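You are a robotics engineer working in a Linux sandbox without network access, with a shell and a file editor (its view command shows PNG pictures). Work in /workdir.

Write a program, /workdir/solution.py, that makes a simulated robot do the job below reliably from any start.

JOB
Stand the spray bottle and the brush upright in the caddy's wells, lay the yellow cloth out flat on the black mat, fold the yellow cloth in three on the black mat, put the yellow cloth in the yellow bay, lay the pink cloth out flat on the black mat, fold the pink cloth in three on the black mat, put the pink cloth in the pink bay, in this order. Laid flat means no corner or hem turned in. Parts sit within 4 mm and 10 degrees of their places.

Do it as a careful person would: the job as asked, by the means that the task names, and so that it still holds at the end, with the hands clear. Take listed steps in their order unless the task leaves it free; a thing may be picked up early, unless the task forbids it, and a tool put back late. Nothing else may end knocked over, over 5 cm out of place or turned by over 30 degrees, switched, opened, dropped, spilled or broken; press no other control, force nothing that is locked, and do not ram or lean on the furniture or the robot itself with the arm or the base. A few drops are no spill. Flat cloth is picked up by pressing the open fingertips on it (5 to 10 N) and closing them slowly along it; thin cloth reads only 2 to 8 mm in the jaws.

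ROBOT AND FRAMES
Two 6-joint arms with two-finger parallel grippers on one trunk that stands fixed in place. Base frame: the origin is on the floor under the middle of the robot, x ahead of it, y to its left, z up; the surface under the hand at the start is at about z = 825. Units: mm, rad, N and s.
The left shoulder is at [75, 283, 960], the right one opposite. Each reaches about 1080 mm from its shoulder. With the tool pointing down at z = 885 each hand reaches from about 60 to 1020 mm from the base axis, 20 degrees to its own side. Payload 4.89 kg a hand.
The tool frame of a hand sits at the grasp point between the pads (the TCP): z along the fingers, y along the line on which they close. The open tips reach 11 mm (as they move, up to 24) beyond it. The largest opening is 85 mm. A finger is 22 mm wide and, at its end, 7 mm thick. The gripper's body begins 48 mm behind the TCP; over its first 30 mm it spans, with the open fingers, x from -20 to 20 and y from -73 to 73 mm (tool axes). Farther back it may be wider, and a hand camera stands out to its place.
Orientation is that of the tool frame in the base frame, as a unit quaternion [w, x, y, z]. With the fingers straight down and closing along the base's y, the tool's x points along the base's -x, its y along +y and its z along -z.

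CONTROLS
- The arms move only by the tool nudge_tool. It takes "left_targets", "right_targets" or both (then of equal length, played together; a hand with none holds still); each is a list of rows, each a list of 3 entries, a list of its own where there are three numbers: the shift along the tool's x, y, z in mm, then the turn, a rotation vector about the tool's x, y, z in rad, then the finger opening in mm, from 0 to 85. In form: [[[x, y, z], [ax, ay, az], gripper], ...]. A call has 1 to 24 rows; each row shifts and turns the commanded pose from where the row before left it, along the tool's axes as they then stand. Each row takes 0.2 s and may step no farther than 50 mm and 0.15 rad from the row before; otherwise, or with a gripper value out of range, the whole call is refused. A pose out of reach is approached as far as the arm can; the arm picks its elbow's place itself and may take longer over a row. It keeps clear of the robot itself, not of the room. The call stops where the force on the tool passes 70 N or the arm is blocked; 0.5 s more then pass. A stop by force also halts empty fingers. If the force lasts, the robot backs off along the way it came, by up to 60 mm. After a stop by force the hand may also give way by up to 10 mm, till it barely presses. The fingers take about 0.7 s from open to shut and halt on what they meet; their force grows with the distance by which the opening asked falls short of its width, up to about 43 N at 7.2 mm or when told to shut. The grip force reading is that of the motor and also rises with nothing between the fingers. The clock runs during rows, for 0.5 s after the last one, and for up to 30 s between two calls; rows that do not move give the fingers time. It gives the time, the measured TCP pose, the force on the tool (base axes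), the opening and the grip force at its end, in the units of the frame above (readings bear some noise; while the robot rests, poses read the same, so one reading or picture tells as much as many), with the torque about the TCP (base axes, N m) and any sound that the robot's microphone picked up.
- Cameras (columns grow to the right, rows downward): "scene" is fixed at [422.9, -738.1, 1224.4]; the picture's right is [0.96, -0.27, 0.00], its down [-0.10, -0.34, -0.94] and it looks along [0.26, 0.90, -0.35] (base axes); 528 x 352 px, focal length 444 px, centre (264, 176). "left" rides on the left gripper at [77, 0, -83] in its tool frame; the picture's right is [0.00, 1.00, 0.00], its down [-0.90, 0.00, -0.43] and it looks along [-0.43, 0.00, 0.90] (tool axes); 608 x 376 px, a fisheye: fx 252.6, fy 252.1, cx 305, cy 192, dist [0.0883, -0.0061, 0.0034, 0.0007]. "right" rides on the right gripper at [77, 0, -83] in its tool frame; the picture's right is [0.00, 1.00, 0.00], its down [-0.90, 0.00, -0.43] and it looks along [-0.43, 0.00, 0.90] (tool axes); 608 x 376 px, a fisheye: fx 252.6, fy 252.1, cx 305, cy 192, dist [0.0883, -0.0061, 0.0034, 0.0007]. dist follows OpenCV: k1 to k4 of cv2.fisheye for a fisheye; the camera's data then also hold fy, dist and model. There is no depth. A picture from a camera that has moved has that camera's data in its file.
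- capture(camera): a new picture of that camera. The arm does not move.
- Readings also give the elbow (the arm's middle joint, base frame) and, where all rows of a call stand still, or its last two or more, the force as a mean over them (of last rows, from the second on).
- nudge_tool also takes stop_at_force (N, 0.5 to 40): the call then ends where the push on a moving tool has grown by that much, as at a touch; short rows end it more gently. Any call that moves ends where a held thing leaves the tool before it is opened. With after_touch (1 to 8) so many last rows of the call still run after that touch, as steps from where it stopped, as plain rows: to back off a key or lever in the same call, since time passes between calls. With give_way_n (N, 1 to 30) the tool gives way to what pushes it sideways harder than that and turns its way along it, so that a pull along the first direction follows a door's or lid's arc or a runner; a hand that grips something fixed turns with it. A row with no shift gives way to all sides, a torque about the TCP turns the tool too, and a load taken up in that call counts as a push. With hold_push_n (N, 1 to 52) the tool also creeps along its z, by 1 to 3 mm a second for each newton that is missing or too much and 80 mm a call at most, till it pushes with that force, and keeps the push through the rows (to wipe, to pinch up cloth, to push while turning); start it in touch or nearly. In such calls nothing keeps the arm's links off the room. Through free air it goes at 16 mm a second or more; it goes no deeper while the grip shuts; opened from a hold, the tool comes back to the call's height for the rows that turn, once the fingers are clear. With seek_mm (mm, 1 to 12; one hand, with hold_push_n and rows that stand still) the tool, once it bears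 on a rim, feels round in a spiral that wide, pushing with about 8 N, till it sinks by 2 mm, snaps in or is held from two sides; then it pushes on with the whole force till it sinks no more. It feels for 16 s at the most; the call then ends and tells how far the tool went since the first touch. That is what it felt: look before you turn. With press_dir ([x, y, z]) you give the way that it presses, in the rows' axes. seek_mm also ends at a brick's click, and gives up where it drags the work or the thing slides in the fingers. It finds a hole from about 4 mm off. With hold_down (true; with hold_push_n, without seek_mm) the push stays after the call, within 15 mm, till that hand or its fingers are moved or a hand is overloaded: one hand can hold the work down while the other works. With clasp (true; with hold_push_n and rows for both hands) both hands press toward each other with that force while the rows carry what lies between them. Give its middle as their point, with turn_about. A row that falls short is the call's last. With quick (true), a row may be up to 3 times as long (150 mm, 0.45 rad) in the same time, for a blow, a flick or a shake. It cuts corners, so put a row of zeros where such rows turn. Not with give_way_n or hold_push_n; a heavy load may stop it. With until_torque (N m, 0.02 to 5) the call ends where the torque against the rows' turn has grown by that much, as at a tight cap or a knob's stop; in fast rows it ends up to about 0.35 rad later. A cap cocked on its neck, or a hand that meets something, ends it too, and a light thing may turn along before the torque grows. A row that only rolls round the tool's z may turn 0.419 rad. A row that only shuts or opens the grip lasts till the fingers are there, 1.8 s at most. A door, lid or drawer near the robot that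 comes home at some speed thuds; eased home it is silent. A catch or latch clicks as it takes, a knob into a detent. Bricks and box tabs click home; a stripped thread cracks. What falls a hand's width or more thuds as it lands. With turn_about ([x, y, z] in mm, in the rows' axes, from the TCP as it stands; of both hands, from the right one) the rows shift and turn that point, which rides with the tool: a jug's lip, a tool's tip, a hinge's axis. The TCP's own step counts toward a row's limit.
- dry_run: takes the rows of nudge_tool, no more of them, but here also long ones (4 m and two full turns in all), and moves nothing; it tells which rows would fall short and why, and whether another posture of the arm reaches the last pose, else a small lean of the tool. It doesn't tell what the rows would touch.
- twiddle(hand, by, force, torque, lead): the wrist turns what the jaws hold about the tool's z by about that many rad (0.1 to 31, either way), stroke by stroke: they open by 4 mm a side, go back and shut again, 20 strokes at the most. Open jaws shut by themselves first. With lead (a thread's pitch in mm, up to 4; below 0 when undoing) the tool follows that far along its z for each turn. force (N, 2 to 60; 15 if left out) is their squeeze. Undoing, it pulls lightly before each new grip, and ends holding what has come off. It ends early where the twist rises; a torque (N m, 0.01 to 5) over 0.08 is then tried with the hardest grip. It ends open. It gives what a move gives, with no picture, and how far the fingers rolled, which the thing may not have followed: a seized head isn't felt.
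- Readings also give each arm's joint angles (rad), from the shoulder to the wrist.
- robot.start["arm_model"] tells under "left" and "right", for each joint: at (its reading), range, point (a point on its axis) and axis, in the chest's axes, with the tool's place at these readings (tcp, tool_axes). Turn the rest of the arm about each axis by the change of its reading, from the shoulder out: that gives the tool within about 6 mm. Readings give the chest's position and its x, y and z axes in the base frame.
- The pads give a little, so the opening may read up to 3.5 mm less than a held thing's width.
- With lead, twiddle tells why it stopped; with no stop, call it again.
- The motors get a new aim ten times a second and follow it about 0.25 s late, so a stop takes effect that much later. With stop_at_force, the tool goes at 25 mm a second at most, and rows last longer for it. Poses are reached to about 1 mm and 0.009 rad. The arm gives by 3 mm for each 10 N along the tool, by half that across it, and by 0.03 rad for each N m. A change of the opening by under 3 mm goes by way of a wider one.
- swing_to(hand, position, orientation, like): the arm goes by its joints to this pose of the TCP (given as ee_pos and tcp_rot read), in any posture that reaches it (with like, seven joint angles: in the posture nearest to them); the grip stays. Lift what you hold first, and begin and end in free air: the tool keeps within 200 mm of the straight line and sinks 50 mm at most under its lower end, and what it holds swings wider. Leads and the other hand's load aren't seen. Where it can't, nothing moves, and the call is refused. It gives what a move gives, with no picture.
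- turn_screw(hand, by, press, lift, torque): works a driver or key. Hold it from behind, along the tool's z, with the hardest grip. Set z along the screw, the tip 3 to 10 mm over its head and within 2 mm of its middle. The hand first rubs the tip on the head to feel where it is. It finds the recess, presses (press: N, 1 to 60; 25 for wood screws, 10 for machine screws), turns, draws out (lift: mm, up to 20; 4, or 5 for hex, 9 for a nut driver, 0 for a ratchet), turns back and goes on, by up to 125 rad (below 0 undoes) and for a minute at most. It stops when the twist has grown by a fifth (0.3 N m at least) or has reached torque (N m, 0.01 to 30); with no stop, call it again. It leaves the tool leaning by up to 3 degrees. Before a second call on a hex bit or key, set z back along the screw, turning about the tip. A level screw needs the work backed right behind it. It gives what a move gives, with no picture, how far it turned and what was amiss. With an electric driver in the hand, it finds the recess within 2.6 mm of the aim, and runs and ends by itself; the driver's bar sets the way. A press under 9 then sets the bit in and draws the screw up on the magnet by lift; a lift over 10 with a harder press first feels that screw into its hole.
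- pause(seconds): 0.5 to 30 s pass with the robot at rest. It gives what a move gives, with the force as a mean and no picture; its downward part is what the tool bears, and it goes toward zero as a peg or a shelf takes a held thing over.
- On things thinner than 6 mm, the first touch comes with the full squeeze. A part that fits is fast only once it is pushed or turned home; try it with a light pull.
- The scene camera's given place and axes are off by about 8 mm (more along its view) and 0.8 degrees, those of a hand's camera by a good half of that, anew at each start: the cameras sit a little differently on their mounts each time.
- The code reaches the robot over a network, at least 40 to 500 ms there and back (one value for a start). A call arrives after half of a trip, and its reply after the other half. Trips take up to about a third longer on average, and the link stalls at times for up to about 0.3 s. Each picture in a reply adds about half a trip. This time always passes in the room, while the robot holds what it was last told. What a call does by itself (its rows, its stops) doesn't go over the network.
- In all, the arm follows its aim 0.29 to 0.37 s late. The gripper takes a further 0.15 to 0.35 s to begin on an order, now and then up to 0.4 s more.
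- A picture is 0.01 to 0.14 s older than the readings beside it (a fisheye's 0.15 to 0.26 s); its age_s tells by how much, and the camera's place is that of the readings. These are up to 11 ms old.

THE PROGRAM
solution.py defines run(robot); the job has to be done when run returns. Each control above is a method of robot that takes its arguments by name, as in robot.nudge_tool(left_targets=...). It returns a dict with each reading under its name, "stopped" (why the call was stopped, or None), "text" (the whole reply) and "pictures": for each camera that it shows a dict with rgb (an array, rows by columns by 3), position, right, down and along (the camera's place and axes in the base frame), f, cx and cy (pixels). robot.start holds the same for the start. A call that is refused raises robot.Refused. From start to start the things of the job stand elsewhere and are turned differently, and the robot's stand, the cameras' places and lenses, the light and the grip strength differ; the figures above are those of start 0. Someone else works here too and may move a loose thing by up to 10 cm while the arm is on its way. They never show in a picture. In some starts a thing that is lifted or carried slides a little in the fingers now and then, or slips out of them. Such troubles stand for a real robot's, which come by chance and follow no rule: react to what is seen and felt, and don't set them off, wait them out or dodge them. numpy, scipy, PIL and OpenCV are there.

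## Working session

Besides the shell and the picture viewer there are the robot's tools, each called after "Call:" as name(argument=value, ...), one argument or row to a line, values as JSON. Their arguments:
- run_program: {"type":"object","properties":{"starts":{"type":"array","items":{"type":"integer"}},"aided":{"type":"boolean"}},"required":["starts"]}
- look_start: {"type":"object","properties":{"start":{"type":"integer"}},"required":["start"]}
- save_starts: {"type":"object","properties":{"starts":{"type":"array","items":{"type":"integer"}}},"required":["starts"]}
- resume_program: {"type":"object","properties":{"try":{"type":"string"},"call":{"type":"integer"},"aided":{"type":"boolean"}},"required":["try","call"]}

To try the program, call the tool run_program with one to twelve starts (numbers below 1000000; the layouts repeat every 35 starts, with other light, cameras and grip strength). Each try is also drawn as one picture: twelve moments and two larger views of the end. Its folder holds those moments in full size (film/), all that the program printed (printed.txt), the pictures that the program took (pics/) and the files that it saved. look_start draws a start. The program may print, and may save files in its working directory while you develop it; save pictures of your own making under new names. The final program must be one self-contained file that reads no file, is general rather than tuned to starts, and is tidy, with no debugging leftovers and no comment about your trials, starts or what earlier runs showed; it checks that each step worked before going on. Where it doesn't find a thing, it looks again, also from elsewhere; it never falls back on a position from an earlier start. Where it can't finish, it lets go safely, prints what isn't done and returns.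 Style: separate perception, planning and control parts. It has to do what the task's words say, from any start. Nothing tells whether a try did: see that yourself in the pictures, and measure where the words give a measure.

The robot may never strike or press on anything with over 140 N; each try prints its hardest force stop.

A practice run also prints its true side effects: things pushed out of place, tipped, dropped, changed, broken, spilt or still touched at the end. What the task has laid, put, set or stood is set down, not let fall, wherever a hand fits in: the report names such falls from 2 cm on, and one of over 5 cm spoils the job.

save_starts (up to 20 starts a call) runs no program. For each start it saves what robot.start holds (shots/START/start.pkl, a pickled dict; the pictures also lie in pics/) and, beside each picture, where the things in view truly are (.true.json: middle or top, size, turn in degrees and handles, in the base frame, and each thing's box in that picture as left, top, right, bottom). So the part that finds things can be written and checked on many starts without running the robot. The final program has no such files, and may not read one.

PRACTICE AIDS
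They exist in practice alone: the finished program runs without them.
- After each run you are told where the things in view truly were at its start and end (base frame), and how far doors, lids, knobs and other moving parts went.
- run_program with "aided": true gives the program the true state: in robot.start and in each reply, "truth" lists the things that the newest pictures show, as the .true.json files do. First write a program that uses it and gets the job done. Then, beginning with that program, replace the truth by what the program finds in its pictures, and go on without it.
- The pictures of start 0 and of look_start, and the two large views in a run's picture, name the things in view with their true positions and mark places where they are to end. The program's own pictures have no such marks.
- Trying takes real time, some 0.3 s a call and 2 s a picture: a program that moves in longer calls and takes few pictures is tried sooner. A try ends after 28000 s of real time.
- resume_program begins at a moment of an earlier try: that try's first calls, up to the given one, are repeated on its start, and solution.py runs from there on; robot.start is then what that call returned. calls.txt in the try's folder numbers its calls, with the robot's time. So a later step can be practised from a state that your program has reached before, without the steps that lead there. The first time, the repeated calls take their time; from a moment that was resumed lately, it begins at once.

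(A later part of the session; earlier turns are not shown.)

```bash
cd /workdir && for s in 1001 1003 1004; do echo "=== $s"; cut -c1-200 runs/016_start$s/log.txt; done
```

```text
=== 1001
CAL [541.64, 40.93, 827.0] , -45.006 , [[-1.78213, -0.14213, -3.08673, -0.00077, -0.0043, -0.00535], [-2.761, -2.66195, -0.19938, 0.00364, 0.00814, -0.0013]] # 0.09562695296852208
cal t 21.6 wall 42
   caddyfit grow -0.51 {'p-10': (0.5, 51), 'p0-1': (-0.3, 19), 'p01': (-0.1, 20), 'p10': (0.0, 50), 'y-10': (-0.2, 53), 'y0-1': (-0.2, 20), 'y01': (-0.4, 20), 'y10': (0.2, 53)}
CADDY [ 774.5 -153.2  829. ] -45.01
   inwell spray bottle [0. 0.] 0.0
   wellfit spray bottle [ -59.45 -144.95   17.76] 36
   spot spray bottle (array([599.2, 268.5, 825. ]), array([0., 0., 1.]), np.float32(0.53))
   spot brush (array([586.4, 237.4, 825. ]), array([0., 0., 1.]), np.float32(0.52))
   spot spray bottle (array([599.2, 268.4, 825. ]), array([0., 0., 1.]), np.float32(0.57))
   spot brush (array([668.9, 325. , 825. ]), array([0., 0., 1.]), np.float32(0.75))
PICK spray bottle [599.2 268.4 825. ] [  0. -40. -40.]
   near [599.2 269.4 825. ] 0.65
   near [599.9 269.5 825. ] 0.76
 shut t 58.5 l w33.3 wall 111
   ahead 0.4 [599.9 269.4 825. ]
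 carried t 63.9 l w33.3 wall 121
   miss [-0.  -0.3  0.5]
   lowered [-0.1  0.5 24.4] [-1.   0.3  0.2] stopped in row 11 (left hand): the force on the tool changed by as much as was asked; the commanded pose now lies on the row's line, as far along as the to
   seek [-0.4  7.  -0.1] [-8.9  3.5  8. ] 04, 0.0001, 1.0]] None
   caddyfit grow -0.57 {'p-10': (0.7, 51), 'p0-1': (-0.0, 20), 'p01': (-0.1, 20), 'p10': (0.3, 53), 'y-10': (-0.4, 53), 'y0-1': (-0.3, 20), 'y01': (-0.4, 20), 'y10': (-0.2, 53)}
CADDY [ 774.4 -149.8  829. ] -45.65
   inwell spray bottle [1.5 1. ] 0.57
DONE spray bottle t 97.6 wall 178
   caddyfit grow -0.46 {'p-10': (0.7, 51), 'p0-1': (-0.1, 20), 'p01': (0.0, 20), 'p10': (0.4, 53), 'y-10': (-0.3, 53), 'y0-1': (-0.3, 20), 'y01': (-0.3, 20), 'y10': (-0.1, 53)}
CADDY [ 774.6 -149.6  829. ] -45.69
   inwell brush [0. 0.] 0.0
   wellfit brush [  60.72 -145.33    8.61] 36
   spot spray bottle None
   spot brush None
   spot spray bottle (array([626.1, 303.7, 825. ]), array([0., 0., 1.]), np.float32(0.16))
   spot brush (array([668.4, 324.4, 825. ]), array([0., 0., 1.]), np.float32(0.72))
PICK brush [668.4 324.4 825. ] [-30. 120. 100.]
   near [669.4 323.9 825. ] 0.36
   caddyfit grow -0.40 {'p-10': (0.6, 52), 'p0-1': (-0.1, 20), 'p01': (-0.0, 20), 'p10': (0.3, 53), 'y-10': (-0.3, 53), 'y0-1': (-0.2, 20), 'y01': (-0.3, 20), 'y10': (-0.1, 53)}
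CADDY [ 774.4 -149.8  829. ] -45.72
   inwell brush [0. 0.] 0.0
   wellfit brush [  60.51 -145.19    8.53] 36
   spot spray bottle None
   spot brush None
   spot spray bottle (array([626.3, 304.2, 825. ]), array([0., 0., 1.]), np.float32(0.17))
   spot brush (array([668.7, 324.6, 825. ]), array([0., 0., 1.]), np.float32(0.75))
PICK brush [668.7 324.6 825. ] [-30. 110. 100.]
   near [669.2 323.6 825. ] 0.37
   caddyfit grow -0.41 {'p-10': (0.6, 51), 'p0-1': (-0.0, 20), 'p01': (-0.0, 20), 'p10': (0.2, 53), 'y-10': (-0.3, 53), 'y0-1': (-0.3, 20), 'y01': (-0.3, 20), 'y10': (-0.1, 53)}
CADDY [ 774.5 -149.9  829. ] -45.64
   inwell brush [0. 0.] 0.0
   wellfit brush [  60.23 -145.32    8.54] 36
   spot spray bottle None
   spot brush None
   spot spray bottle (array([626.1, 304.2, 825. ]), array([0., 0., 1.]), np.float32(0.17))
   spot brush (array([668.6, 324.8, 825. ]), array([0., 0., 1.]), np.float32(0.74))
PICK brush [668.6 324.8 825. ] [-30. 110. 100.]
   near [669.1 323.3 825. ] 0.38
   caddyfit grow -0.49 {'p-10': (0.7, 51), 'p0-1': (-0.1, 18), 'p01': (-0.0, 20), 'p10': (0.2, 53), 'y-10': (-0.2, 53), 'y0-1': (-0.3, 20), 'y01': (-0.3, 20), 'y10': (-0.1, 53)}
CADDY [ 774.6 -149.9  829. ] -45.7
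   inwell brush [0. 0.] 0.0
   wellfit brush [  60.41 -145.19    8.61] 36
   spot spray bottle None
   spot brush None
   spot spray bottle (array([628. , 302.9, 825. ]), array([0., 0., 1.]), np.float32(0.17))
   spot brush (array([669.5, 324.5, 825. ]), array([0., 0., 1.]), np.float32(0.73))
PICK brush [669.5 324.5 825. ] [-30. 110. 100.]
   near [669.  323.5 825. ] 0.38
   caddyfit grow -0.45 {'p-10': (0.7, 51), 'p0-1': (-0.1, 20), 'p01': (-0.0, 20), 'p10': (0.3, 53), 'y-10': (-0.3, 53), 'y0-1': (-0.3, 20), 'y01': (-0.3, 20), 'y10': (-0.1, 53)}
CADDY [ 774.5 -149.6  829. ] -45.67
   inwell brush [0. 0.] 0.0
   wellfit brush [  60.51 -145.32    8.52] 36
   spot spray bottle None
   spot brush None
   spot spray bottle (array([626.2, 303.9, 825. ]), array([0., 0., 1.]), np.float32(0.16))
   spot brush (array([668.5, 324.5, 825. ]), array([0., 0., 1.]), np.float32(0.72))
PICK brush [668.5 324.5 825. ] [-30. 120. 100.]
   near [669.5 323.5 825. ] 0.34
   caddyfit grow -0.43 {'p-10': (0.7, 51), 'p0-1': (-0.1, 20), 'p01': (-0.0, 20), 'p10': (0.3, 53), 'y-10': (-0.3, 53), 'y0-1': (-0.2, 20), 'y01': (-0.3, 20), 'y10': (-0.1, 53)}
CADDY [ 774.6 -149.8  829. ] -45.68
   inwell brush [0. 0.] 0.0
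   wellfit brush [  60.42 -145.2     8.45] 36
   spot spray bottle None
   spot brush None
   spot spray bottle (array([627.2, 304.2, 825. ]), array([0., 0., 1.]), np.float32(0.16))
   spot brush (array([668.7, 324.6, 825. ]), array([0., 0., 1.]), np.float32(0.72))
PICK brush [668.7 324.6 825. ] [-30. 120. 100.]
   near [669.2 323.1 825. ] 0.32
   caddyfit grow -0.44 {'p-10': (0.6, 51), 'p0-1': (-0.1, 20), 'p01': (-0.1, 20), 'p10': (0.3, 53), 'y-10': (-0.3, 53), 'y0-1': (-0.3, 20), 'y01': (-0.3, 20), 'y10': (-0.2, 53)}
CADDY [ 774.6 -149.9  829. ] -45.69
   inwell brush [0. 0.] 0.0
   wellfit brush [  60.6  -145.13    8.57] 36
   spot spray bottle None
   spot brush None
   spot spray bottle (array([626.6, 304.5, 825. ]), array([0., 0., 1.]), np.float32(0.17))
   spot brush (array([668.9, 325. , 825. ]), array([0., 0., 1.]), np.float32(0.73))
PICK brush [668.9 325.  825. ] [-30. 110. 100.]
   near [668.4 323.5 825. ] 0.38
FAILED the brush could not be stood in its well
end t 248.5 wall 393
=== 1003
CAL [541.55, 42.04, 827.0] , -44.977 , [[3.07848, 1.23188, 0.10225, -0.01061, 0.00921, -0.00456], [-2.35476, -0.88186, 11.84543, 0.00144, 0.00346, 0.00447]] # 0.0888171068173289
cal t 22.4 wall 37
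   caddyfit grow -0.58 {'p-10': (0.8, 51), 'p0-1': (-0.4, 19), 'p01': (-0.4, 20), 'p10': (0.2, 53), 'y-10': (-0.2, 53), 'y0-1': (-0.2, 20), 'y01': (-0.2, 20), 'y10': (-0.0, 53)}
CADDY [ 774.8 -152.   829. ] -44.93
   inwell spray bottle [0. 0.] 0.0
   wellfit spray bottle [ -59.52 -144.37   17.91] 36
   spot spray bottle (array([724. , 161.5, 825. ]), array([0., 0., 1.]), np.float32(0.45))
   spot brush (array([646.8, 319.7, 825. ]), array([0., 0., 1.]), np.float32(0.51))
   spot spray bottle (array([723.8, 162.4, 825. ]), array([0., 0., 1.]), np.float32(0.77))
   spot brush (array([646.6, 318.6, 825. ]), array([0., 0., 1.]), np.float32(0.7))
PICK spray bottle [723.8 162.4 825. ] [   0. -100.  -40.]
   near [724.3 162.4 825. ] 0.65
   near [725.  162.1 825. ] 0.78
 shut t 60.8 l w33.1 wall 99
   ahead -0.1 [724.8 161.9 825. ]
 carried t 66.4 l w33.1 wall 109
   miss [-0.7  0.7 -0.1]
   lowered [ 0.1 -0.6 29. ] [-1.1  0.9 -0.6] stopped in row 7 (left hand): the force on the tool changed by as much as was asked; the commanded pose now lies on the row's line, as far along as the too
  !! SHORT stopped in row 4 (left hand): it sank and bears again, or is held from two sides; the commanded pose is now the measured one ('left', array([ 631., -213.,  906.]), -40, array([ 629.83, -212
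stopped in row 4 (left hand): it sank and bears again, or is held from two sides; the commanded pose is now the measured one
   seek [-0.9  0.   3.6] [-0.4  0.1  0.6] 0]]
stopped in row 4 (left hand): it sank and bears again, or is held from two sides; the commanded pose is now the measured one stopped in row 4 (left hand): it sank and bears again, or is held from two 
   caddyfit grow -0.59 {'p-10': (0.7, 51), 'p0-1': (-0.4, 20), 'p01': (-0.2, 20), 'p10': (0.0, 53), 'y-10': (-0.2, 53), 'y0-1': (-0.1, 20), 'y01': (-0.2, 20), 'y10': (0.1, 53)}
CADDY [ 774.6 -152.4  829. ] -44.99
   inwell spray bottle [1.5 0.5] 0.68
DONE spray bottle t 84.0 wall 136
   caddyfit grow -0.61 {'p-10': (0.7, 51), 'p0-1': (-0.3, 20), 'p01': (-0.3, 20), 'p10': (0.1, 53), 'y-10': (-0.2, 53), 'y0-1': (-0.2, 20), 'y01': (-0.2, 20), 'y10': (0.1, 53)}
CADDY [ 774.8 -152.1  829. ] -45.0
   inwell brush [0. 0.] 0.0
   wellfit brush [  60.32 -144.68    8.63] 36
   spot spray bottle (array([643.4, 344.8, 825. ]), array([0., 0., 1.]), np.float32(0.06))
   spot brush (array([646.7, 320. , 825. ]), array([0., 0., 1.]), np.float32(0.5))
   spot spray bottle (array([610.1, 300.3, 825. ]), array([0., 0., 1.]), np.float32(0.16))
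   spot brush (array([646.5, 318. , 825. ]), array([0., 0., 1.]), np.float32(0.74))
PICK brush [646.5 318.  825. ] [-30. 130. 100.]
   near [646.5 318.  825. ] 0.4
   caddyfit grow -0.68 {'p-10': (0.6, 51), 'p0-1': (-0.4, 20), 'p01': (-0.3, 20), 'p10': (-0.1, 53), 'y-10': (-0.3, 53), 'y0-1': (-0.1, 20), 'y01': (-0.1, 20), 'y10': (0.1, 53)}
CADDY [ 774.4 -152.3  829. ] -44.99
   inwell brush [0. 0.] 0.0
   wellfit brush [  60.35 -144.67    8.51] 36
   spot spray bottle (array([642.5, 344.9, 825. ]), array([0., 0., 1.]), np.float32(0.06))
   spot brush (array([647. , 320.1, 825. ]), array([0., 0., 1.]), np.float32(0.5))
   spot spray bottle (array([611. , 299.8, 825. ]), array([0., 0., 1.]), np.float32(0.16))
   spot brush (array([646.3, 318.6, 825. ]), array([0., 0., 1.]), np.float32(0.75))
PICK brush [646.3 318.6 825. ] [-30. 130. 100.]
   near [645.8 318.1 825. ] 0.41
   caddyfit grow -0.64 {'p-10': (0.8, 51), 'p0-1': (-0.4, 20), 'p01': (-0.3, 20), 'p10': (0.0, 53), 'y-10': (-0.3, 53), 'y0-1': (-0.2, 19), 'y01': (-0.1, 20), 'y10': (0.1, 53)}
CADDY [ 774.9 -152.1  829. ] -44.96
   inwell brush [0. 0.] 0.0
   wellfit brush [  60.1  -144.63    8.6 ] 36
   spot spray bottle (array([641.7, 344.8, 825. ]), array([0., 0., 1.]), np.float32(0.06))
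   spot brush (array([646.6, 319.7, 825. ]), array([0., 0., 1.]), np.float32(0.51))
   spot spray bottle (array([609.2, 299.9, 825. ]), array([0., 0., 1.]), np.float32(0.15))
   spot brush (array([646.2, 318.4, 825. ]), array([0., 0., 1.]), np.float32(0.72))
PICK brush [646.2 318.4 825. ] [-30. 130. 100.]
   near [645.7 317.9 825. ] 0.39
   caddyfit grow -0.67 {'p-10': (0.7, 51), 'p0-1': (-0.4, 20), 'p01': (-0.4, 20), 'p10': (0.1, 53), 'y-10': (-0.2, 53), 'y0-1': (-0.1, 20), 'y01': (-0.2, 20), 'y10': (0.1, 53)}
CADDY [ 774.5 -151.9  829. ] -44.98
   inwell brush [0. 0.] 0.0
   wellfit brush [  60.16 -144.58    8.62] 36
   spot spray bottle (array([643.7, 344.9, 825. ]), array([0., 0., 1.]), np.float32(0.06))
   spot brush (array([646.2, 319.8, 825. ]), array([0., 0., 1.]), np.float32(0.5))
   spot spray bottle (array([608.6, 301.2, 825. ]), array([0., 0., 1.]), np.float32(0.16))
   spot brush (array([645.9, 318.8, 825. ]), array([0., 0., 1.]), np.float32(0.73))
PICK brush [645.9 318.8 825. ] [-30. 130. 100.]
   near [646.4 317.8 825. ] 0.38
   caddyfit grow -0.70 {'p-10': (0.9, 51), 'p0-1': (-0.4, 20), 'p01': (-0.3, 20), 'p10': (0.0, 53), 'y-10': (-0.2, 53), 'y0-1': (-0.1, 20), 'y01': (-0.1, 20), 'y10': (0.1, 53)}
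CADDY [ 774.4 -152.2  829. ] -44.99
   inwell brush [0. 0.] 0.0
   wellfit brush [  60.31 -144.52    8.66] 36
   spot spray bottle (array([642.1, 344.4, 825. ]), array([0., 0., 1.]), np.float32(0.06))
   spot brush (array([646.6, 319.6, 825. ]), array([0., 0., 1.]), np.float32(0.51))
   spot spray bottle (array([609., 301., 825.]), array([0., 0., 1.]), np.float32(0.15))
   spot brush (array([645.7, 318.2, 825. ]), array([0., 0., 1.]), np.float32(0.73))
PICK brush [645.7 318.2 825. ] [-30. 130. 100.]
   near [645.7 318.2 825. ] 0.4
   caddyfit grow -0.63 {'p-10': (0.7, 51), 'p0-1': (-0.5, 20), 'p01': (-0.3, 20), 'p10': (0.1, 53), 'y-10': (-0.2, 53), 'y0-1': (-0.1, 20), 'y01': (-0.1, 20), 'y10': (0.1, 53)}
CADDY [ 774.5 -152.2  829. ] -44.98
   inwell brush [0. 0.] 0.0
   wellfit brush [  60.38 -144.53    8.68] 36
   spot spray bottle (array([643., 345., 825.]), array([0., 0., 1.]), np.float32(0.06))
   spot brush (array([646.5, 319.8, 825. ]), array([0., 0., 1.]), np.float32(0.52))
   spot spray bottle (array([610.8, 300.3, 825. ]), array([0., 0., 1.]), np.float32(0.16))
   spot brush (array([646.1, 318.9, 825. ]), array([0., 0., 1.]), np.float32(0.74))
PICK brush [646.1 318.9 825. ] [-30. 130. 100.]
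   near [646.1 318.4 825. ] 0.39
   caddyfit grow -0.64 {'p-10': (0.8, 51), 'p0-1': (-0.4, 20), 'p01': (-0.3, 20), 'p10': (-0.1, 53), 'y-10': (-0.3, 53), 'y0-1': (-0.3, 20), 'y01': (-0.2, 20), 'y10': (0.3, 53)}
CADDY [ 774.8 -152.1  829. ] -45.0
   inwell brush [0. 0.] 0.0
   wellfit brush [  60.2  -144.73    8.54] 35
   spot spray bottle (array([643.2, 344.4, 825. ]), array([0., 0., 1.]), np.float32(0.07))
   spot brush (array([646.5, 319.5, 825. ]), array([0., 0., 1.]), np.float32(0.55))
   spot spray bottle (array([610.7, 300.4, 825. ]), array([0., 0., 1.]), np.float32(0.16))
   spot brush (array([646.1, 318.9, 825. ]), array([0., 0., 1.]), np.float32(0.74))
PICK brush [646.1 318.9 825. ] [-30. 130. 100.]
   near [646.1 317.9 825. ] 0.4
FAILED the brush could not be stood in its well
end t 253.7 wall 380
=== 1004
CAL [576.7, 76.68, 827.0] , -44.986 , [[3.1448, -2.58893, 5.24836, -0.00218, -0.00925, -0.00173], [-1.37352, -4.34407, 3.89535, -0.00218, 0.00671, 0.0073]] # 0.11582400906154044
cal t 22.4 wall 62
   caddyfit grow -0.62 {'p-10': (0.8, 51), 'p0-1': (-0.4, 20), 'p01': (-0.1, 20), 'p10': (0.1, 52), 'y-10': (-0.2, 53), 'y0-1': (-0.4, 20), 'y01': (-0.4, 20), 'y10': (0.0, 53)}
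CADDY [ 809.4 -116.8  829. ] -44.96
   inwell spray bottle [0. 0.] 0.0
   wellfit spray bottle [ -59.46 -144.32   17.87] 36
   spot spray bottle (array([868.4, 407.5, 825. ]), array([0., 0., 1.]), np.float32(0.7))
   spot brush (array([669.6, 341.1, 825. ]), array([0., 0., 1.]), np.float32(0.51))
   spot spray bottle (array([866.6, 406.8, 825. ]), array([0., 0., 1.]), np.float32(0.72))
   spot brush (array([668.6, 339.2, 825. ]), array([0., 0., 1.]), np.float32(0.64))
PICK spray bottle [866.6 406.8 825. ] [  0. -40. -40.]
   near [868.1 408.8 825. ] 0.72
   near [869.1 409.  825. ] 0.81
 shut t 59.8 l w33.8 wall 124
   ahead 0.6 [868.8 409.2 825. ]
DROPPED spray bottle
   caddyfit grow -0.69 {'p-10': (1.0, 51), 'p0-1': (-0.3, 19), 'p01': (-0.1, 20), 'p10': (0.2, 53), 'y-10': (-0.2, 53), 'y0-1': (-0.2, 20), 'y01': (-0.4, 20), 'y10': (-0.1, 53)}
CADDY [ 809.7 -116.9  829. ] -45.04
   inwell spray bottle [0. 0.] 0.0
   wellfit spray bottle [ -59.54 -144.28   17.88] 36
   spot spray bottle (array([593.2,  36.7, 827. ]), array([0., 0., 1.]), np.float32(0.78))
   spot brush (array([669.8, 341.2, 825. ]), array([0., 0., 1.]), np.float32(0.48))
PICK spray bottle [593.2  36.7 827. ] [  0. -40. -40.]
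   near [594.7  39.7 827. ] 0.83
   near [594.   40.1 827. ] 0.84
 shut t 96.6 l w33.0 wall 178
   ahead -0.7 [594.2  40.  827. ]
 carried t 100.0 l w33.0 wall 182
   miss [0.2 0.2 0.3]
   lowered [ 0.5 -0.5 23.5] [-0.2  0.8 -0.1] stopped in row 11 (left hand): the force on the tool changed by as much as was asked; the commanded pose now lies on the row's line, as far along as the to
   seek [-5.5  7.3 -1.3] [-4.1 -6.2  5.9] 2, -0.0001, 1.0]] None
   caddyfit grow -0.87 {'p-10': (1.2, 51), 'p0-1': (-0.2, 20), 'p01': (-0.1, 20), 'p10': (0.2, 53), 'y-10': (-0.2, 53), 'y0-1': (-0.3, 20), 'y01': (-0.4, 20), 'y10': (0.0, 53)}
CADDY [ 805.9 -113.8  829. ] -46.19
   inwell spray bottle [1.5 1.5] 0.63
DONE spray bottle t 130.9 wall 227
   caddyfit grow -0.70 {'p-10': (0.8, 51), 'p0-1': (-0.1, 19), 'p01': (-0.0, 20), 'p10': (0.2, 53), 'y-10': (-0.4, 53), 'y0-1': (-0.2, 19), 'y01': (-0.3, 20), 'y10': (-0.1, 53)}
CADDY [ 805.8 -113.3  829. ] -46.21
   inwell brush [0. 0.] 0.0
   wellfit brush [  60.56 -144.7     8.64] 36
   spot spray bottle (array([671., 370., 825.]), array([0., 0., 1.]), np.float32(0.07))
   spot brush (array([670.8, 341.1, 825. ]), array([0., 0., 1.]), np.float32(0.48))
   spot spray bottle (array([633.6, 325.3, 825. ]), array([0., 0., 1.]), np.float32(0.12))
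   spot brush (array([668.8, 340. , 825. ]), array([0., 0., 1.]), np.float32(0.63))
PICK brush [668.8 340.  825. ] [-30. 140. 100.]
   near [668.8 340.  825. ] 0.45
   caddyfit grow -0.81 {'p-10': (1.3, 51), 'p0-1': (-0.2, 19), 'p01': (-0.1, 20), 'p10': (0.1, 53), 'y-10': (-0.2, 53), 'y0-1': (-0.5, 20), 'y01': (-0.4, 20), 'y10': (0.1, 53)}
CADDY [ 805.7 -113.7  829. ] -46.23
   inwell brush [0. 0.] 0.0
   wellfit brush [  59.97 -144.73    8.56] 36
   spot spray bottle (array([670.2, 370.1, 825. ]), array([0., 0., 1.]), np.float32(0.07))
   spot brush (array([670.1, 341.2, 825. ]), array([0., 0., 1.]), np.float32(0.48))
   spot spray bottle (array([632.8, 325.3, 825. ]), array([0., 0., 1.]), np.float32(0.13))
   spot brush (array([669.2, 340. , 825. ]), array([0., 0., 1.]), np.float32(0.64))
PICK brush [669.2 340.  825. ] [-30. 150. 100.]
   near [669.7 340.5 825. ] 0.41
   caddyfit grow -0.85 {'p-10': (1.1, 51), 'p0-1': (-0.2, 19), 'p01': (0.0, 20), 'p10': (0.2, 53), 'y-10': (-0.3, 53), 'y0-1': (-0.2, 19), 'y01': (-0.4, 20), 'y10': (-0.1, 53)}
CADDY [ 805.9 -113.6  829. ] -46.21
   inwell brush [0. 0.] 0.0
   wellfit brush [  60.34 -144.64    8.51] 36
   spot spray bottle (array([670.1, 369.5, 825. ]), array([0., 0., 1.]), np.float32(0.07))
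   spot brush (array([669.7, 341.2, 825. ]), array([0., 0., 1.]), np.float32(0.5))
   spot spray bottle (array([633.2, 324.6, 825. ]), array([0., 0., 1.]), np.float32(0.13))
   spot brush (array([668.7, 340.3, 825. ]), array([0., 0., 1.]), np.float32(0.64))
PICK brush [668.7 340.3 825. ] [-30. 140. 100.]
   near [668.7 340.3 825. ] 0.44
   caddyfit grow -0.87 {'p-10': (1.2, 51), 'p0-1': (-0.2, 20), 'p01': (-0.1, 20), 'p10': (0.2, 53), 'y-10': (-0.3, 53), 'y0-1': (-0.2, 20), 'y01': (-0.4, 20), 'y10': (-0.1, 53)}
CADDY [ 805.8 -113.6  829. ] -46.21
   inwell brush [0. 0.] 0.0
   wellfit brush [  60.29 -144.55    8.53] 36
   spot spray bottle (array([671.2, 369.4, 825. ]), array([0., 0., 1.]), np.float32(0.07))
   spot brush (array([670.6, 341. , 825. ]), array([0., 0., 1.]), np.float32(0.5))
   spot spray bottle (array([632.6, 326.3, 825. ]), array([0., 0., 1.]), np.float32(0.13))
   spot brush (array([668.9, 340. , 825. ]), array([0., 0., 1.]), np.float32(0.65))
PICK brush [668.9 340.  825. ] [-30. 140. 100.]
   near [668.9 340.5 825. ] 0.39
   caddyfit grow -0.70 {'p-10': (0.9, 51), 'p0-1': (-0.1, 20), 'p01': (-0.0, 20), 'p10': (0.2, 53), 'y-10': (-0.3, 53), 'y0-1': (-0.3, 20), 'y01': (-0.3, 20), 'y10': (-0.2, 53)}
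CADDY [ 806.  -113.7  829. ] -46.24
   inwell brush [0. 0.] 0.0
   wellfit brush [  60.39 -144.58    8.61] 36
   spot spray bottle (array([671.9, 369. , 825. ]), array([0., 0., 1.]), np.float32(0.07))
   spot brush (array([670.1, 341. , 825. ]), array([0., 0., 1.]), np.float32(0.49))
   spot spray bottle (array([632.7, 326.4, 825. ]), array([0., 0., 1.]), np.float32(0.13))
   spot brush (array([669. , 339.2, 825. ]), array([0., 0., 1.]), np.float32(0.64))
PICK brush [669.  339.2 825. ] [-30. 140. 100.]
   near [669.  340.7 825. ] 0.45
   caddyfit grow -0.69 {'p-10': (1.1, 51), 'p0-1': (-0.3, 19), 'p01': (-0.1, 20), 'p10': (0.1, 53), 'y-10': (-0.2, 53), 'y0-1': (-0.3, 20), 'y01': (-0.6, 20), 'y10': (0.1, 53)}
CADDY [ 806.  -113.5  829. ] -46.27
   inwell brush [0. 0.] 0.0
   wellfit brush [  60.32 -144.81    8.54] 36
   spot spray bottle (array([670.8, 369.9, 825. ]), array([0., 0., 1.]), np.float32(0.07))
   spot brush (array([670.6, 341. , 825. ]), array([0., 0., 1.]), np.float32(0.49))
   spot spray bottle (array([632.6, 326.6, 825. ]), array([0., 0., 1.]), np.float32(0.13))
   spot brush (array([668.9, 340.2, 825. ]), array([0., 0., 1.]), np.float32(0.65))
PICK brush [668.9 340.2 825. ] [-30. 150. 100.]
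   near [669.4 340.2 825. ] 0.42
   caddyfit grow -0.59 {'p-10': (0.9, 51), 'p0-1': (-0.2, 19), 'p01': (0.0, 20), 'p10': (0.1, 53), 'y-10': (-0.3, 53), 'y0-1': (-0.2, 20), 'y01': (-0.4, 20), 'y10': (0.0, 53)}
CADDY [ 806.3 -113.3  829. ] -46.21
   inwell brush [0. 0.] 0.0
   wellfit brush [  60.39 -144.96    8.57] 36
   spot spray bottle (array([670.9, 369.9, 825. ]), array([0., 0., 1.]), np.float32(0.07))
   spot brush (array([670.6, 341. , 825. ]), array([0., 0., 1.]), np.float32(0.5))
   spot spray bottle (array([632.5, 325.1, 825. ]), array([0., 0., 1.]), np.float32(0.13))
   spot brush (array([668.6, 340.1, 825. ]), array([0., 0., 1.]), np.float32(0.65))
PICK brush [668.6 340.1 825. ] [-30. 140. 100.]
   near [669.1 340.6 825. ] 0.43
FAILED the brush could not be stood in its well
end t 305.8 wall 434
```

```bash
cd /workdir && cat src/10_geometry.py src/20_camera.py src/22_things.py
```

```text
from collections import namedtuple

import cv2
import numpy as np
from scipy.ndimage import gaussian_filter1d, map_coordinates
from scipy.optimize import least_squares
from scipy.spatial.transform import Rotation

# ----------------------------------------------------------------------------
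# Known sizes (mm) and shared geometry
# ----------------------------------------------------------------------------

LEFT, RIGHT = HANDS = ("left", "right")
OTHER = {LEFT: RIGHT, RIGHT: LEFT}
TABLE_Z = 825.0
MAT_SIDE, MAT_THICKNESS = 306.0, 2.0
TABLE_EDGE = -165.0             # on the mat's two sides toward the robot, from its middle
CLOTH_SIDE = 246.0
CADDY_SIZE, CADDY_FLOOR, WALL_HEIGHT, WELL_DEPTH = np.array([244.0, 338.0]), 4.0, 22.0, 24.5
BAYS = {"yellow": np.array([-60.0, 25.0]), "pink": np.array([60.0, 25.0])}      # in the caddy's frame
BAY_SIZE = np.array([114.0, 280.0])
TIP = 24.0                      # nearly shut fingertips reach this far beyond the TCP
OPEN = 85.0
UP = np.array([0.0, 0.0, 1.0])
U, V = np.eye(2)

deg = np.radians
UPRIGHT = np.zeros(2)

# The place of a hand's shut fingertips, the heading that its camera looks toward, its opening and
# the lean of its fingers (a level vector: the way they point, as long as the angle). None: as before.
Pose = namedtuple("Pose", "p yaw grip lean", defaults=(None,) * 4)


class Failed(Exception):
    """A step that could not be done."""


def unit(v):
    v = np.asarray(v, float)
    return v / max(np.linalg.norm(v), 1e-9)


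def norm(v):
    return np.linalg.norm(v, axis=-1)


def cross2(a, b):
    return a[..., 0] * b[..., 1] - a[..., 1] * b[..., 0]


def perp(v):
    return np.array([-v[1], v[0]])


def heading(v):
    return np.arctan2(v[1], v[0])


def direction(angle):
    return np.array([np.cos(angle), np.sin(angle)])


def turned(v, angle):
    return v * np.cos(angle) + perp(v) * np.sin(angle)


def wrap(angle, around=0.0, period=2 * np.pi):
    return around + (angle - around + period / 2) % period - period / 2


def spin(angle):
    return Rotation.from_euler("z", angle).as_matrix()


def tool_axes(pose):
    tilt = Rotation.from_rotvec([pose.lean[1], -pose.lean[0], 0.0]).as_matrix()
    return tilt @ spin(pose.yaw) @ np.diag([-1.0, 1.0, -1.0])


def tcp(pose):
    return pose.p - TIP * tool_axes(pose)[:, 2]


def yaw_and_lean(axes):
    lean = unit(axes[:2, 2]) * np.arccos(np.clip(-axes[2, 2], -1, 1))
    level = Rotation.from_rotvec([lean[1], -lean[0], 0.0]).as_matrix().T @ axes
    return heading(-level[:, 0]), lean


def blend(a, b, t):
    return Pose(*(x + (y - x) * t for x, y in zip(a, b)))


class Frame:
    """A level frame: u and v lie along a surface, h is the height over it."""

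    def __init__(self, origin, yaw):
        self.origin, self.yaw, self.axes = np.array(origin, float), yaw, spin(yaw)

    def world(self, uv, h=0.0):
        uv = np.asarray(uv, float)[..., :2]
        local = np.concatenate([uv, np.broadcast_to(h, uv.shape[:-1])[..., None]], -1)
        return self.origin + local @ self.axes.T

    def local(self, p):
        return (np.asarray(p, float) - self.origin) @ self.axes

    def along(self, uv):
        """A direction on the surface, in the base frame."""
        return self.axes[:, :2] @ uv


# ----------------------------------------------------------------------------
# Perception: cameras
# ----------------------------------------------------------------------------

class View:
    """A fisheye picture of a hand's camera with its projection."""

    def __init__(self, picture, hand, opening, mount_error=np.zeros(6)):
        self.rgb, self.hand, self.opening = np.asarray(picture["rgb"], np.uint8), hand, opening
        self.focal = np.array([picture["f"], picture.get("fy", picture["f"])])
        self.centre = np.array([picture["cx"], picture["cy"]])
        self.dist = np.asarray(picture.get("dist", np.zeros(4)), float)
        self._given_place = np.array(picture["position"], float)
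        self._given_axes = np.array([picture[k] for k in ("right", "down", "along")], float)
        self.correct(mount_error)

    def correct(self, mount_error):
        """Applies the camera's shift and turn on its mount, both in its own axes."""
        self.place = self._given_place + mount_error[:3] @ self._given_axes
        self.axes = Rotation.from_rotvec(mount_error[3:]).as_matrix().T @ self._given_axes

    def _bend(self, angle):
        return 1 + sum(k * angle ** (2 * i + 2) for i, k in enumerate(self.dist))

    def project(self, points):
        q = (np.asarray(points, float) - self.place) @ self.axes.T
        radius = np.maximum(np.hypot(q[..., 0], q[..., 1]), 1e-9)
        angle = np.arctan2(radius, q[..., 2])
        return q[..., :2] * (angle * self._bend(angle) / radius)[..., None] * self.focal + self.centre

    def ray(self, pixels):
        m = (np.asarray(pixels, float) - self.centre) / self.focal
        bent = np.maximum(norm(m), 1e-9)
        angle = bent
        for _ in range(12):
            angle = bent / self._bend(angle)
        sideways = m * (np.sin(angle) / bent)[..., None]
        return np.concatenate([sideways, np.cos(angle)[..., None]], -1) @ self.axes

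    def on_plane(self, pixels, z):
        ray = self.ray(pixels)
        return self.place + ray * (z - self.place[2]) / ray[..., 2:]

    def sees(self, pixels):
        """Whether pixels lie in the picture and clear of the hand's own fingers."""
        x, y = pixels[..., 0], pixels[..., 1]
        height, width = self.rgb.shape[:2]
        m = (pixels - self.centre) / self.focal
        inside = (x > 2) & (x < width - 3) & (y > 2) & (y < height - 3) & (norm(m) < 1.18)
        side, below = np.abs(m[..., 0]), m[..., 1] - 0.10
        gap = self.opening / 250.0
        finger = (below > 0) & (side > gap - 0.09) & (side < gap + 0.2 + 1.35 * below)
        return inside & ~finger & (below < 0.52)

    def sample(self, points, image):
        """The image's values where the points show, and whether they do."""
        pixels = self.project(points)
        values = map_coordinates(image, [pixels[..., 1], pixels[..., 0]], order=1, mode="nearest")
        return values, self.sees(pixels)

    def grey(self):
        return cv2.cvtColor(self.rgb, cv2.COLOR_RGB2GRAY).astype(np.float32)

    def from_above(self, frame, grid, h=0.0):
        """The picture redrawn on a grid of a level plane, and where that is valid."""
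        pixels = self.project(frame.world(grid, h)).astype(np.float32)
        return cv2.remap(self.rgb, pixels[..., 0], pixels[..., 1], cv2.INTER_CUBIC), self.sees(pixels)


def square_grid(centre, half, step):
    """Points of a square, as a picture seen from above: u to the right, v upward."""
    ticks = np.arange(-half + step / 2, half, step)
    return np.stack(np.meshgrid(centre[0] + ticks, centre[1] - ticks), -1)


def rectangle_rim(size, spacing, margin):
    """Points along a rectangle's sides, their outward normals and the sides' distances."""
    points, normals = [], []
    for k in range(4):
        normal = np.round(direction(k * np.pi / 2))
        out, along = size[k % 2] / 2, size[1 - k % 2] / 2 - margin
        for t in np.arange(-along, along + 1e-6, spacing):
            points.append(normal * out + perp(normal) * t)
            normals.append(normal)
    return np.array(points), np.array(normals)


def find_edges(view, image, frame, points, normals, reach, least, h=0.0):
    """Pixels near the points where the image rises most along the normals, and which were found."""
    step = 0.25
    offsets = np.arange(-reach - 2, reach + 2 + step / 2, step)
    across = points[:, None] + normals[:, None] * offsets[:, None]
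    profile, seen = view.sample(frame.world(across, np.reshape(h, (-1, 1))), image)
    slope = gaussian_filter1d(profile, 3, axis=1, order=1, mode="nearest")
    best = np.clip(np.argmax(slope[:, 8:-8], 1) + 8, 8, len(offsets) - 9)
    window = best[:, None] + np.arange(-8, 9)
    rows = np.arange(len(points))[:, None]
    weight = np.maximum(slope[rows, window] - 0.5 * slope[rows, best[:, None]], 0) + 1e-9
    found = (offsets[window] * weight).sum(1) / weight.sum(1)
    rise = profile[rows, window][:, -1] - profile[rows, window][:, 0]
    good = seen.all(1) & (rise > least) & (np.abs(found) < reach - step)
    return view.project(frame.world(points + normals * found[:, None], h)), good


# ----------------------------------------------------------------------------
# Perception: the mat, and the cameras' mounts measured on it
# ----------------------------------------------------------------------------

def find_mat(views):
    """The frame of the dark square with a bright rim, roughly; None if there is none."""
    step, best = 4.0, (0.0, None)
    grid = square_grid((0, 0), 520, step)
    inner, outer = (int(round(s / step)) | 1 for s in (MAT_SIDE - 10, MAT_SIDE + 26))
    for yaw in deg(np.arange(-90, 0, 3.0)):
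        frame = Frame([600, 0, TABLE_Z + MAT_THICKNESS], yaw)
        dark, bright, count = np.zeros((3,) + grid.shape[:2], np.float32)
        for view in views:
            rgb, seen = view.from_above(frame, grid)
            white = np.percentile(view.grey(), 85)
            value, spread = rgb.max(-1), np.ptp(rgb, axis=-1)
            dark += seen & (value < 0.6 * white) & (value > 0.08 * white) & (spread < 0.2 * white)
            bright += seen & (rgb.min(-1) > 0.6 * white)
            count += seen
        dark, bright = dark / np.maximum(count, 1), bright / np.maximum(count, 1)
        total = lambda image, size: cv2.boxFilter(image, -1, (size, size), normalize=False)
        rim = (total(bright, outer) - total(bright, inner + 4)) / (outer ** 2 - (inner + 4) ** 2)
        score = total(dark - bright, inner) / inner ** 2 + 0.5 * rim
        index = np.unravel_index(np.argmax(score), score.shape)
        if score[index] > best[0]:
            best = (score[index], Frame(frame.world(grid[index]), yaw))
    return best[1] if best[0] > 0.85 else None


def fit_mounts(views, mat):
    """Fits the mat's place and both cameras' mount errors to the mat's edges in the views.

    Returns the mat's frame, the mount errors by hand and the edges' scatter in mm.
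    """
    points, normals = rectangle_rim((MAT_SIDE, MAT_SIDE), 6.0, 12.0)
    images = [np.sqrt(view.grey()) for view in views]
    spread = np.r_[[4.0] * 3, [0.008] * 3]

    def unpack(x):
        mounts = {LEFT: x[4:10] * spread, RIGHT: x[10:16] * spread}
        for view in views:
            view.correct(mounts[view.hand])
        return Frame([x[0], x[1], mat.origin[2]], x[2] / 100), mounts

    def misses(x, edges):
        frame, _ = unpack(x)
        parts = []
        for view, (pixels, good) in zip(views, edges):
            at = view.on_plane(pixels[good], frame.origin[2])
            miss = (frame.local(at)[:, :2] * normals[good]).sum(1) - MAT_SIDE / 2
            scale = norm(at - view.place) ** 2 / (view.place[2] - frame.origin[2]) / 250
            parts.append(miss / scale - x[3])
        return np.concatenate(parts)

    x = np.r_[mat.origin[:2], mat.yaw * 100, np.zeros(13)]
    for reach in (16.0, 6.0, 3.0, 2.0):
        frame, _ = unpack(x)
        edges = [find_edges(v, image, frame, points, normals, reach, 1.5) for v, image in zip(views, images)]
        x = least_squares(lambda x: np.r_[misses(x, edges), x[3], 0.3 * x[4:]], x,
                          loss="cauchy", f_scale=reach / 4).x
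    left_over = misses(x, edges)
    frame, mounts = unpack(x)
    return frame, mounts, (np.median(np.abs(left_over)) if len(left_over) > 200 else np.inf)


# ----------------------------------------------------------------------------
# Perception: the caddy
# ----------------------------------------------------------------------------

def find_caddy(view):
    """The frame of the caddy's floor, found by its yellow and its pink bay; None if it isn't in view."""
    step, best = 4.0, (0.0, None)
    grid = square_grid((0, 0), 400, step)
    bay = tuple(int(round(s / step)) | 1 for s in BAY_SIZE)
    apart = int(round((BAYS["pink"] - BAYS["yellow"])[0] / step))
    for yaw in deg(np.arange(-90, 0, 3.0)):
        frame = Frame(np.r_[view.place[:2], TABLE_Z + CADDY_FLOOR], yaw)
        rgb, seen = view.from_above(frame, grid)
        yellow, pink = (cv2.blur(np.float32(colour_mask(rgb, colour) & seen), bay) for colour in BAYS)
        score = np.minimum(yellow[:, :-apart], pink[:, apart:]) + 0.2 * (yellow[:, :-apart] + pink[:, apart:])
        index = np.unravel_index(np.argmax(score), score.shape)
        if score[index] > best[0]:
            best = (score[index], Frame(frame.world(grid[index] - BAYS["yellow"]), yaw))
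    return fit_caddy(view, best[1]) if best[0] > 0.8 else None


def fit_caddy(view, caddy):
    """Fits the caddy's frame to the edges of the bays' floors, or of the walls that hide them."""
    rim, outward_normals = rectangle_rim(BAY_SIZE, 5.0, 8.0)
    points, normals = np.concatenate([rim + bay for bay in BAYS.values()]), np.tile(outward_normals, (2, 1))
    greyness = -cv2.GaussianBlur(np.ptp(view.rgb, axis=-1).astype(np.float32), (0, 0), 0.7)
    x = np.r_[caddy.origin[:2], caddy.yaw * 100, 0.0]

    def frame_of(x):
        return Frame([x[0], x[1], caddy.origin[2]], x[2] / 100)

    for reach in (14.0, 6.0, 3.0):
        frame = frame_of(x)
        behind_wall = ((frame.local(view.place)[:2] - points) * normals).sum(1) > 0
        h = np.where(behind_wall, WALL_HEIGHT, 0.0)
        pixels, good = find_edges(view, greyness, frame, points, normals, reach, 10.0, h)
        if min((np.abs(normals[good, k]) > 0).sum() for k in (0, 1)) < 20:
            return None
        at = view.on_plane(pixels[good], frame.origin[2] + h[good, None])

        def misses(x):
            return ((frame_of(x).local(at)[:, :2] - points[good]) * normals[good]).sum(1) - x[3]
        x = least_squares(lambda x: np.r_[misses(x), x[3]], x, loss="cauchy", f_scale=reach / 4).x
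    DEBUG_caddy(misses(x), normals[good], points[good], x[3])
    return frame_of(x) if np.median(np.abs(misses(x))) < 1.2 else None


def find_well(view, caddy, thing):
    """The middle of the floor of a thing's well, found by the bore's bright rim; None if that isn't seen."""
    normals = direction(deg(np.arange(0, 360, 10.0))).T
    circle = np.r_[thing.well, thing.bore / 2]
    for reach in (4.0, 2.0):
        pixels, good = find_edges(view, view.grey(), caddy, circle[:2] + circle[2] * normals, normals, reach, 6.0, WELL_DEPTH)
        if good.sum() < 20:
            return None
        at = caddy.local(view.on_plane(pixels[good], caddy.origin[2] + WELL_DEPTH))[:, :2]
        circle = least_squares(lambda c: norm(at - c[:2]) - c[2], circle, loss="cauchy", f_scale=0.5).x
    DEBUG_well(thing, circle, good)
    return caddy.world(circle[:2]) if abs(circle[2] - thing.bore / 2) < 1.5 else None


# ----------------------------------------------------------------------------
# Perception: the bottle and the brush
# ----------------------------------------------------------------------------

# Each is a stack of cylinders (from, to, radius, shade) with a well in the caddy's frame.
BLUE, DARK, PALE = (1.0, 0.0), (0.0, 1.0), (0.0, 0.0)
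Thing = namedtuple("Thing", "name parts width length well bore")
BOTTLE = Thing("spray bottle", ((0, 20, 17.0, PALE), (20, 70, 17.0, BLUE), (70, 80, 17.0, PALE), (80, 86, 11.0, PALE),
                                (86, 113, 9.3, BLUE)), 34.0, 114.0, np.array([-60.0, -144.0]), 35.5)
BRUSH = Thing("brush", ((0, 51, 7.5, BLUE), (51, 64, 7.5, PALE), (64, 73, 7.8, DARK), (73, 83, 9.0, DARK)),
              15.0, 85.0, np.array([60.0, -144.0]), 16.5)
THINGS = (BOTTLE, BRUSH)

# Where a thing is: the middle of its foot, the way to its head, and how well the pictures agree (0 to 1).
Sighting = namedtuple("Sighting", "foot axis match", defaults=(0.0,))


class Shades:
    """How blue and how dark each pixel of a view is, to compare with a thing's outline."""

    def __init__(self, view):
        rgb = view.rgb.astype(np.float32)
        least = rgb.min(-1)
        rgb /= np.median(rgb[(least >= np.percentile(least, 75)) & (least <= np.percentile(least, 95))], 0)
        red, green, blue = np.moveaxis(rgb, -1, 0)
        blueness = np.clip(((blue - np.maximum(red, 0.7 * green)) / (blue + red + 0.2) - 0.1) / 0.2, 0, 1)
        darkness = np.clip((0.55 - rgb.max(-1)) / 0.2, 0, 1) * (1 - blueness)
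        rows, cols = np.indices(blueness.shape)
        self.view, self.maps, self.seen = view, np.dstack([blueness, darkness]), view.sees(np.dstack([cols, rows]))

    def blue_patches(self):
        """The middle pixels of the patches of blue."""
        _, _, sizes, middles = cv2.connectedComponentsWithStats(np.uint8((self.maps[..., 0] > 0.5) & self.seen))
        return [middle for middle, size in zip(middles[1:], sizes[1:, cv2.CC_STAT_AREA]) if 15 < size < 9000]

    def _draw(self, thing, sighting, hidden_up_to):
        """A thing's shades and cover in a window of the picture, and that window."""
        foot, axis = sighting.foot, sighting.axis
        across = unit(np.cross(axis, [0.6, 0.0, 0.8]))
        ring = direction(deg(np.arange(0, 360, 15.0))).T @ np.array([across, np.cross(axis, across)])
        eye = (self.view.place - foot) @ axis
        parts = sorted(((max(low, hidden_up_to), high, radius, shade) for low, high, radius, shade in thing.parts
                        if high > hidden_up_to), key=lambda part: -abs((part[0] + part[1]) / 2 - eye))
        hulls = [self.view.project(np.concatenate([foot + end * axis + radius * ring for end in (low, high)]))
                 for low, high, radius, _ in parts]
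        size = np.array(self.seen.shape[::-1])
        low, high = (np.clip(np.int32(edge), 0, size) for edge in (np.min(hulls, (0, 1)) - 5, np.max(hulls, (0, 1)) + 6))
        if (high - low).min() < 4:
            return None, None
        fine = np.zeros((*(high - low)[::-1] * 4, 3), np.float32)
        for hull, part in zip(hulls, parts):
            cv2.fillConvexPoly(fine, cv2.convexHull(np.int32(((hull - low) * 4 + 1.5) * 16)), (*part[3], 1.0), shift=4)
        drawn = cv2.GaussianBlur(cv2.resize(fine, tuple(map(int, high - low)), interpolation=cv2.INTER_AREA), (0, 0), 0.7)
        return drawn, np.s_[low[1]:high[1], low[0]:high[0]]

    def match(self, thing, sighting, hidden_up_to=0.0):
        """How well the picture shows the thing at that place, from 0 to 1."""
        drawn, window = self._draw(thing, sighting, hidden_up_to)
        if drawn is None:
            return 0.0
        wanted, cover, shown = drawn[..., :2], drawn[..., 2], self.maps[window]
        seen = self.seen[window][..., None]
        near = cv2.dilate(cover, disc(3))
        weight = np.dstack([near, 0.8 * cover + 0.2 * near]) * seen
        both, either = ((weight * join(wanted, shown)).sum((0, 1)) for join in (np.minimum, np.maximum))
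        amount = (wanted * seen).sum((0, 1))
        worst = (both / (either + 1))[amount > 0.2 * amount.max()].min(initial=1.0)
        in_view = amount.sum() / (wanted.sum() + 1)
        return (both.sum() / (either.sum() + 5) * worst) ** 0.5 * min(1.0, in_view / 0.6)

    def strike_off(self, thing, sighting):
        """Leaves out the pixels of a thing that is known, so that it isn't taken for another."""
        drawn, window = self._draw(thing, sighting, 0.0)
        if drawn is not None:
            self.seen[window] &= cv2.dilate(drawn[..., 2], disc(2)) < 0.3


def climb(score, start, first_step, last_step):
    """The best point near start, by ever smaller steps along each axis."""
    best, value, step = np.array(start, float), score(np.array(start, float)), first_step
    steps = np.r_[np.eye(len(best)), -np.eye(len(best))]
    while step >= last_step:
        tries = [(score(point), point) for point in best + step * steps]
        better, point = max(tries, key=lambda option: option[0])
        if better > value:
            best, value = point, better
        else:
            step /= 2
    return best, value


def refine(shades, thing, sighting, first_step=4.0, last_step=0.25):
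    """The sighting, shifted on the table (and turned, if it lies) to agree best with these views."""
    def moved(x):
        turn = spin(x[2] / thing.length * 2) if len(x) > 2 else np.eye(3)
        half = sighting.axis * thing.length / 2
        return Sighting(sighting.foot + np.r_[x[:2], 0.0] + half - turn @ half, turn @ sighting.axis)
    x, match = climb(lambda x: np.mean([s.match(thing, moved(x)) for s in shades]),
                     np.zeros(2 if sighting.axis[2] > 0.5 else 3), first_step, last_step)
    return moved(x)._replace(match=match)


def find_thing(shades, thing, floor_at):
    """The best sighting of a thing, standing or lying; floor_at(p) is the table's height, None off it."""
    guesses = []
    for pixel in shades.blue_patches():
        for low, high, _, shade in thing.parts:
            for axis in [UP] + [np.r_[direction(a), 0.0] for a in deg(np.arange(0, 360, 20.0))] if shade == BLUE else []:
                rise = (low + high) / 2 if axis[2] else thing.width / 2
                floor = floor_at(shades.view.on_plane(pixel, TABLE_Z + rise))
                if floor is not None:
                    guess = Sighting(shades.view.on_plane(pixel, floor + rise) - (low + high) / 2 * axis, axis)
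                    guesses.append(guess._replace(match=shades.match(thing, guess)))
    guesses.sort(key=lambda guess: -guess.match)
    best = [g for g in guesses if g.axis[2]][:3] + [g for g in guesses if not g.axis[2]][:2]
    return max((refine([shades], thing, guess, last_step=1.0) for guess in best),
               key=lambda sighting: sighting.match + 0.05 * sighting.axis[2], default=None)
```

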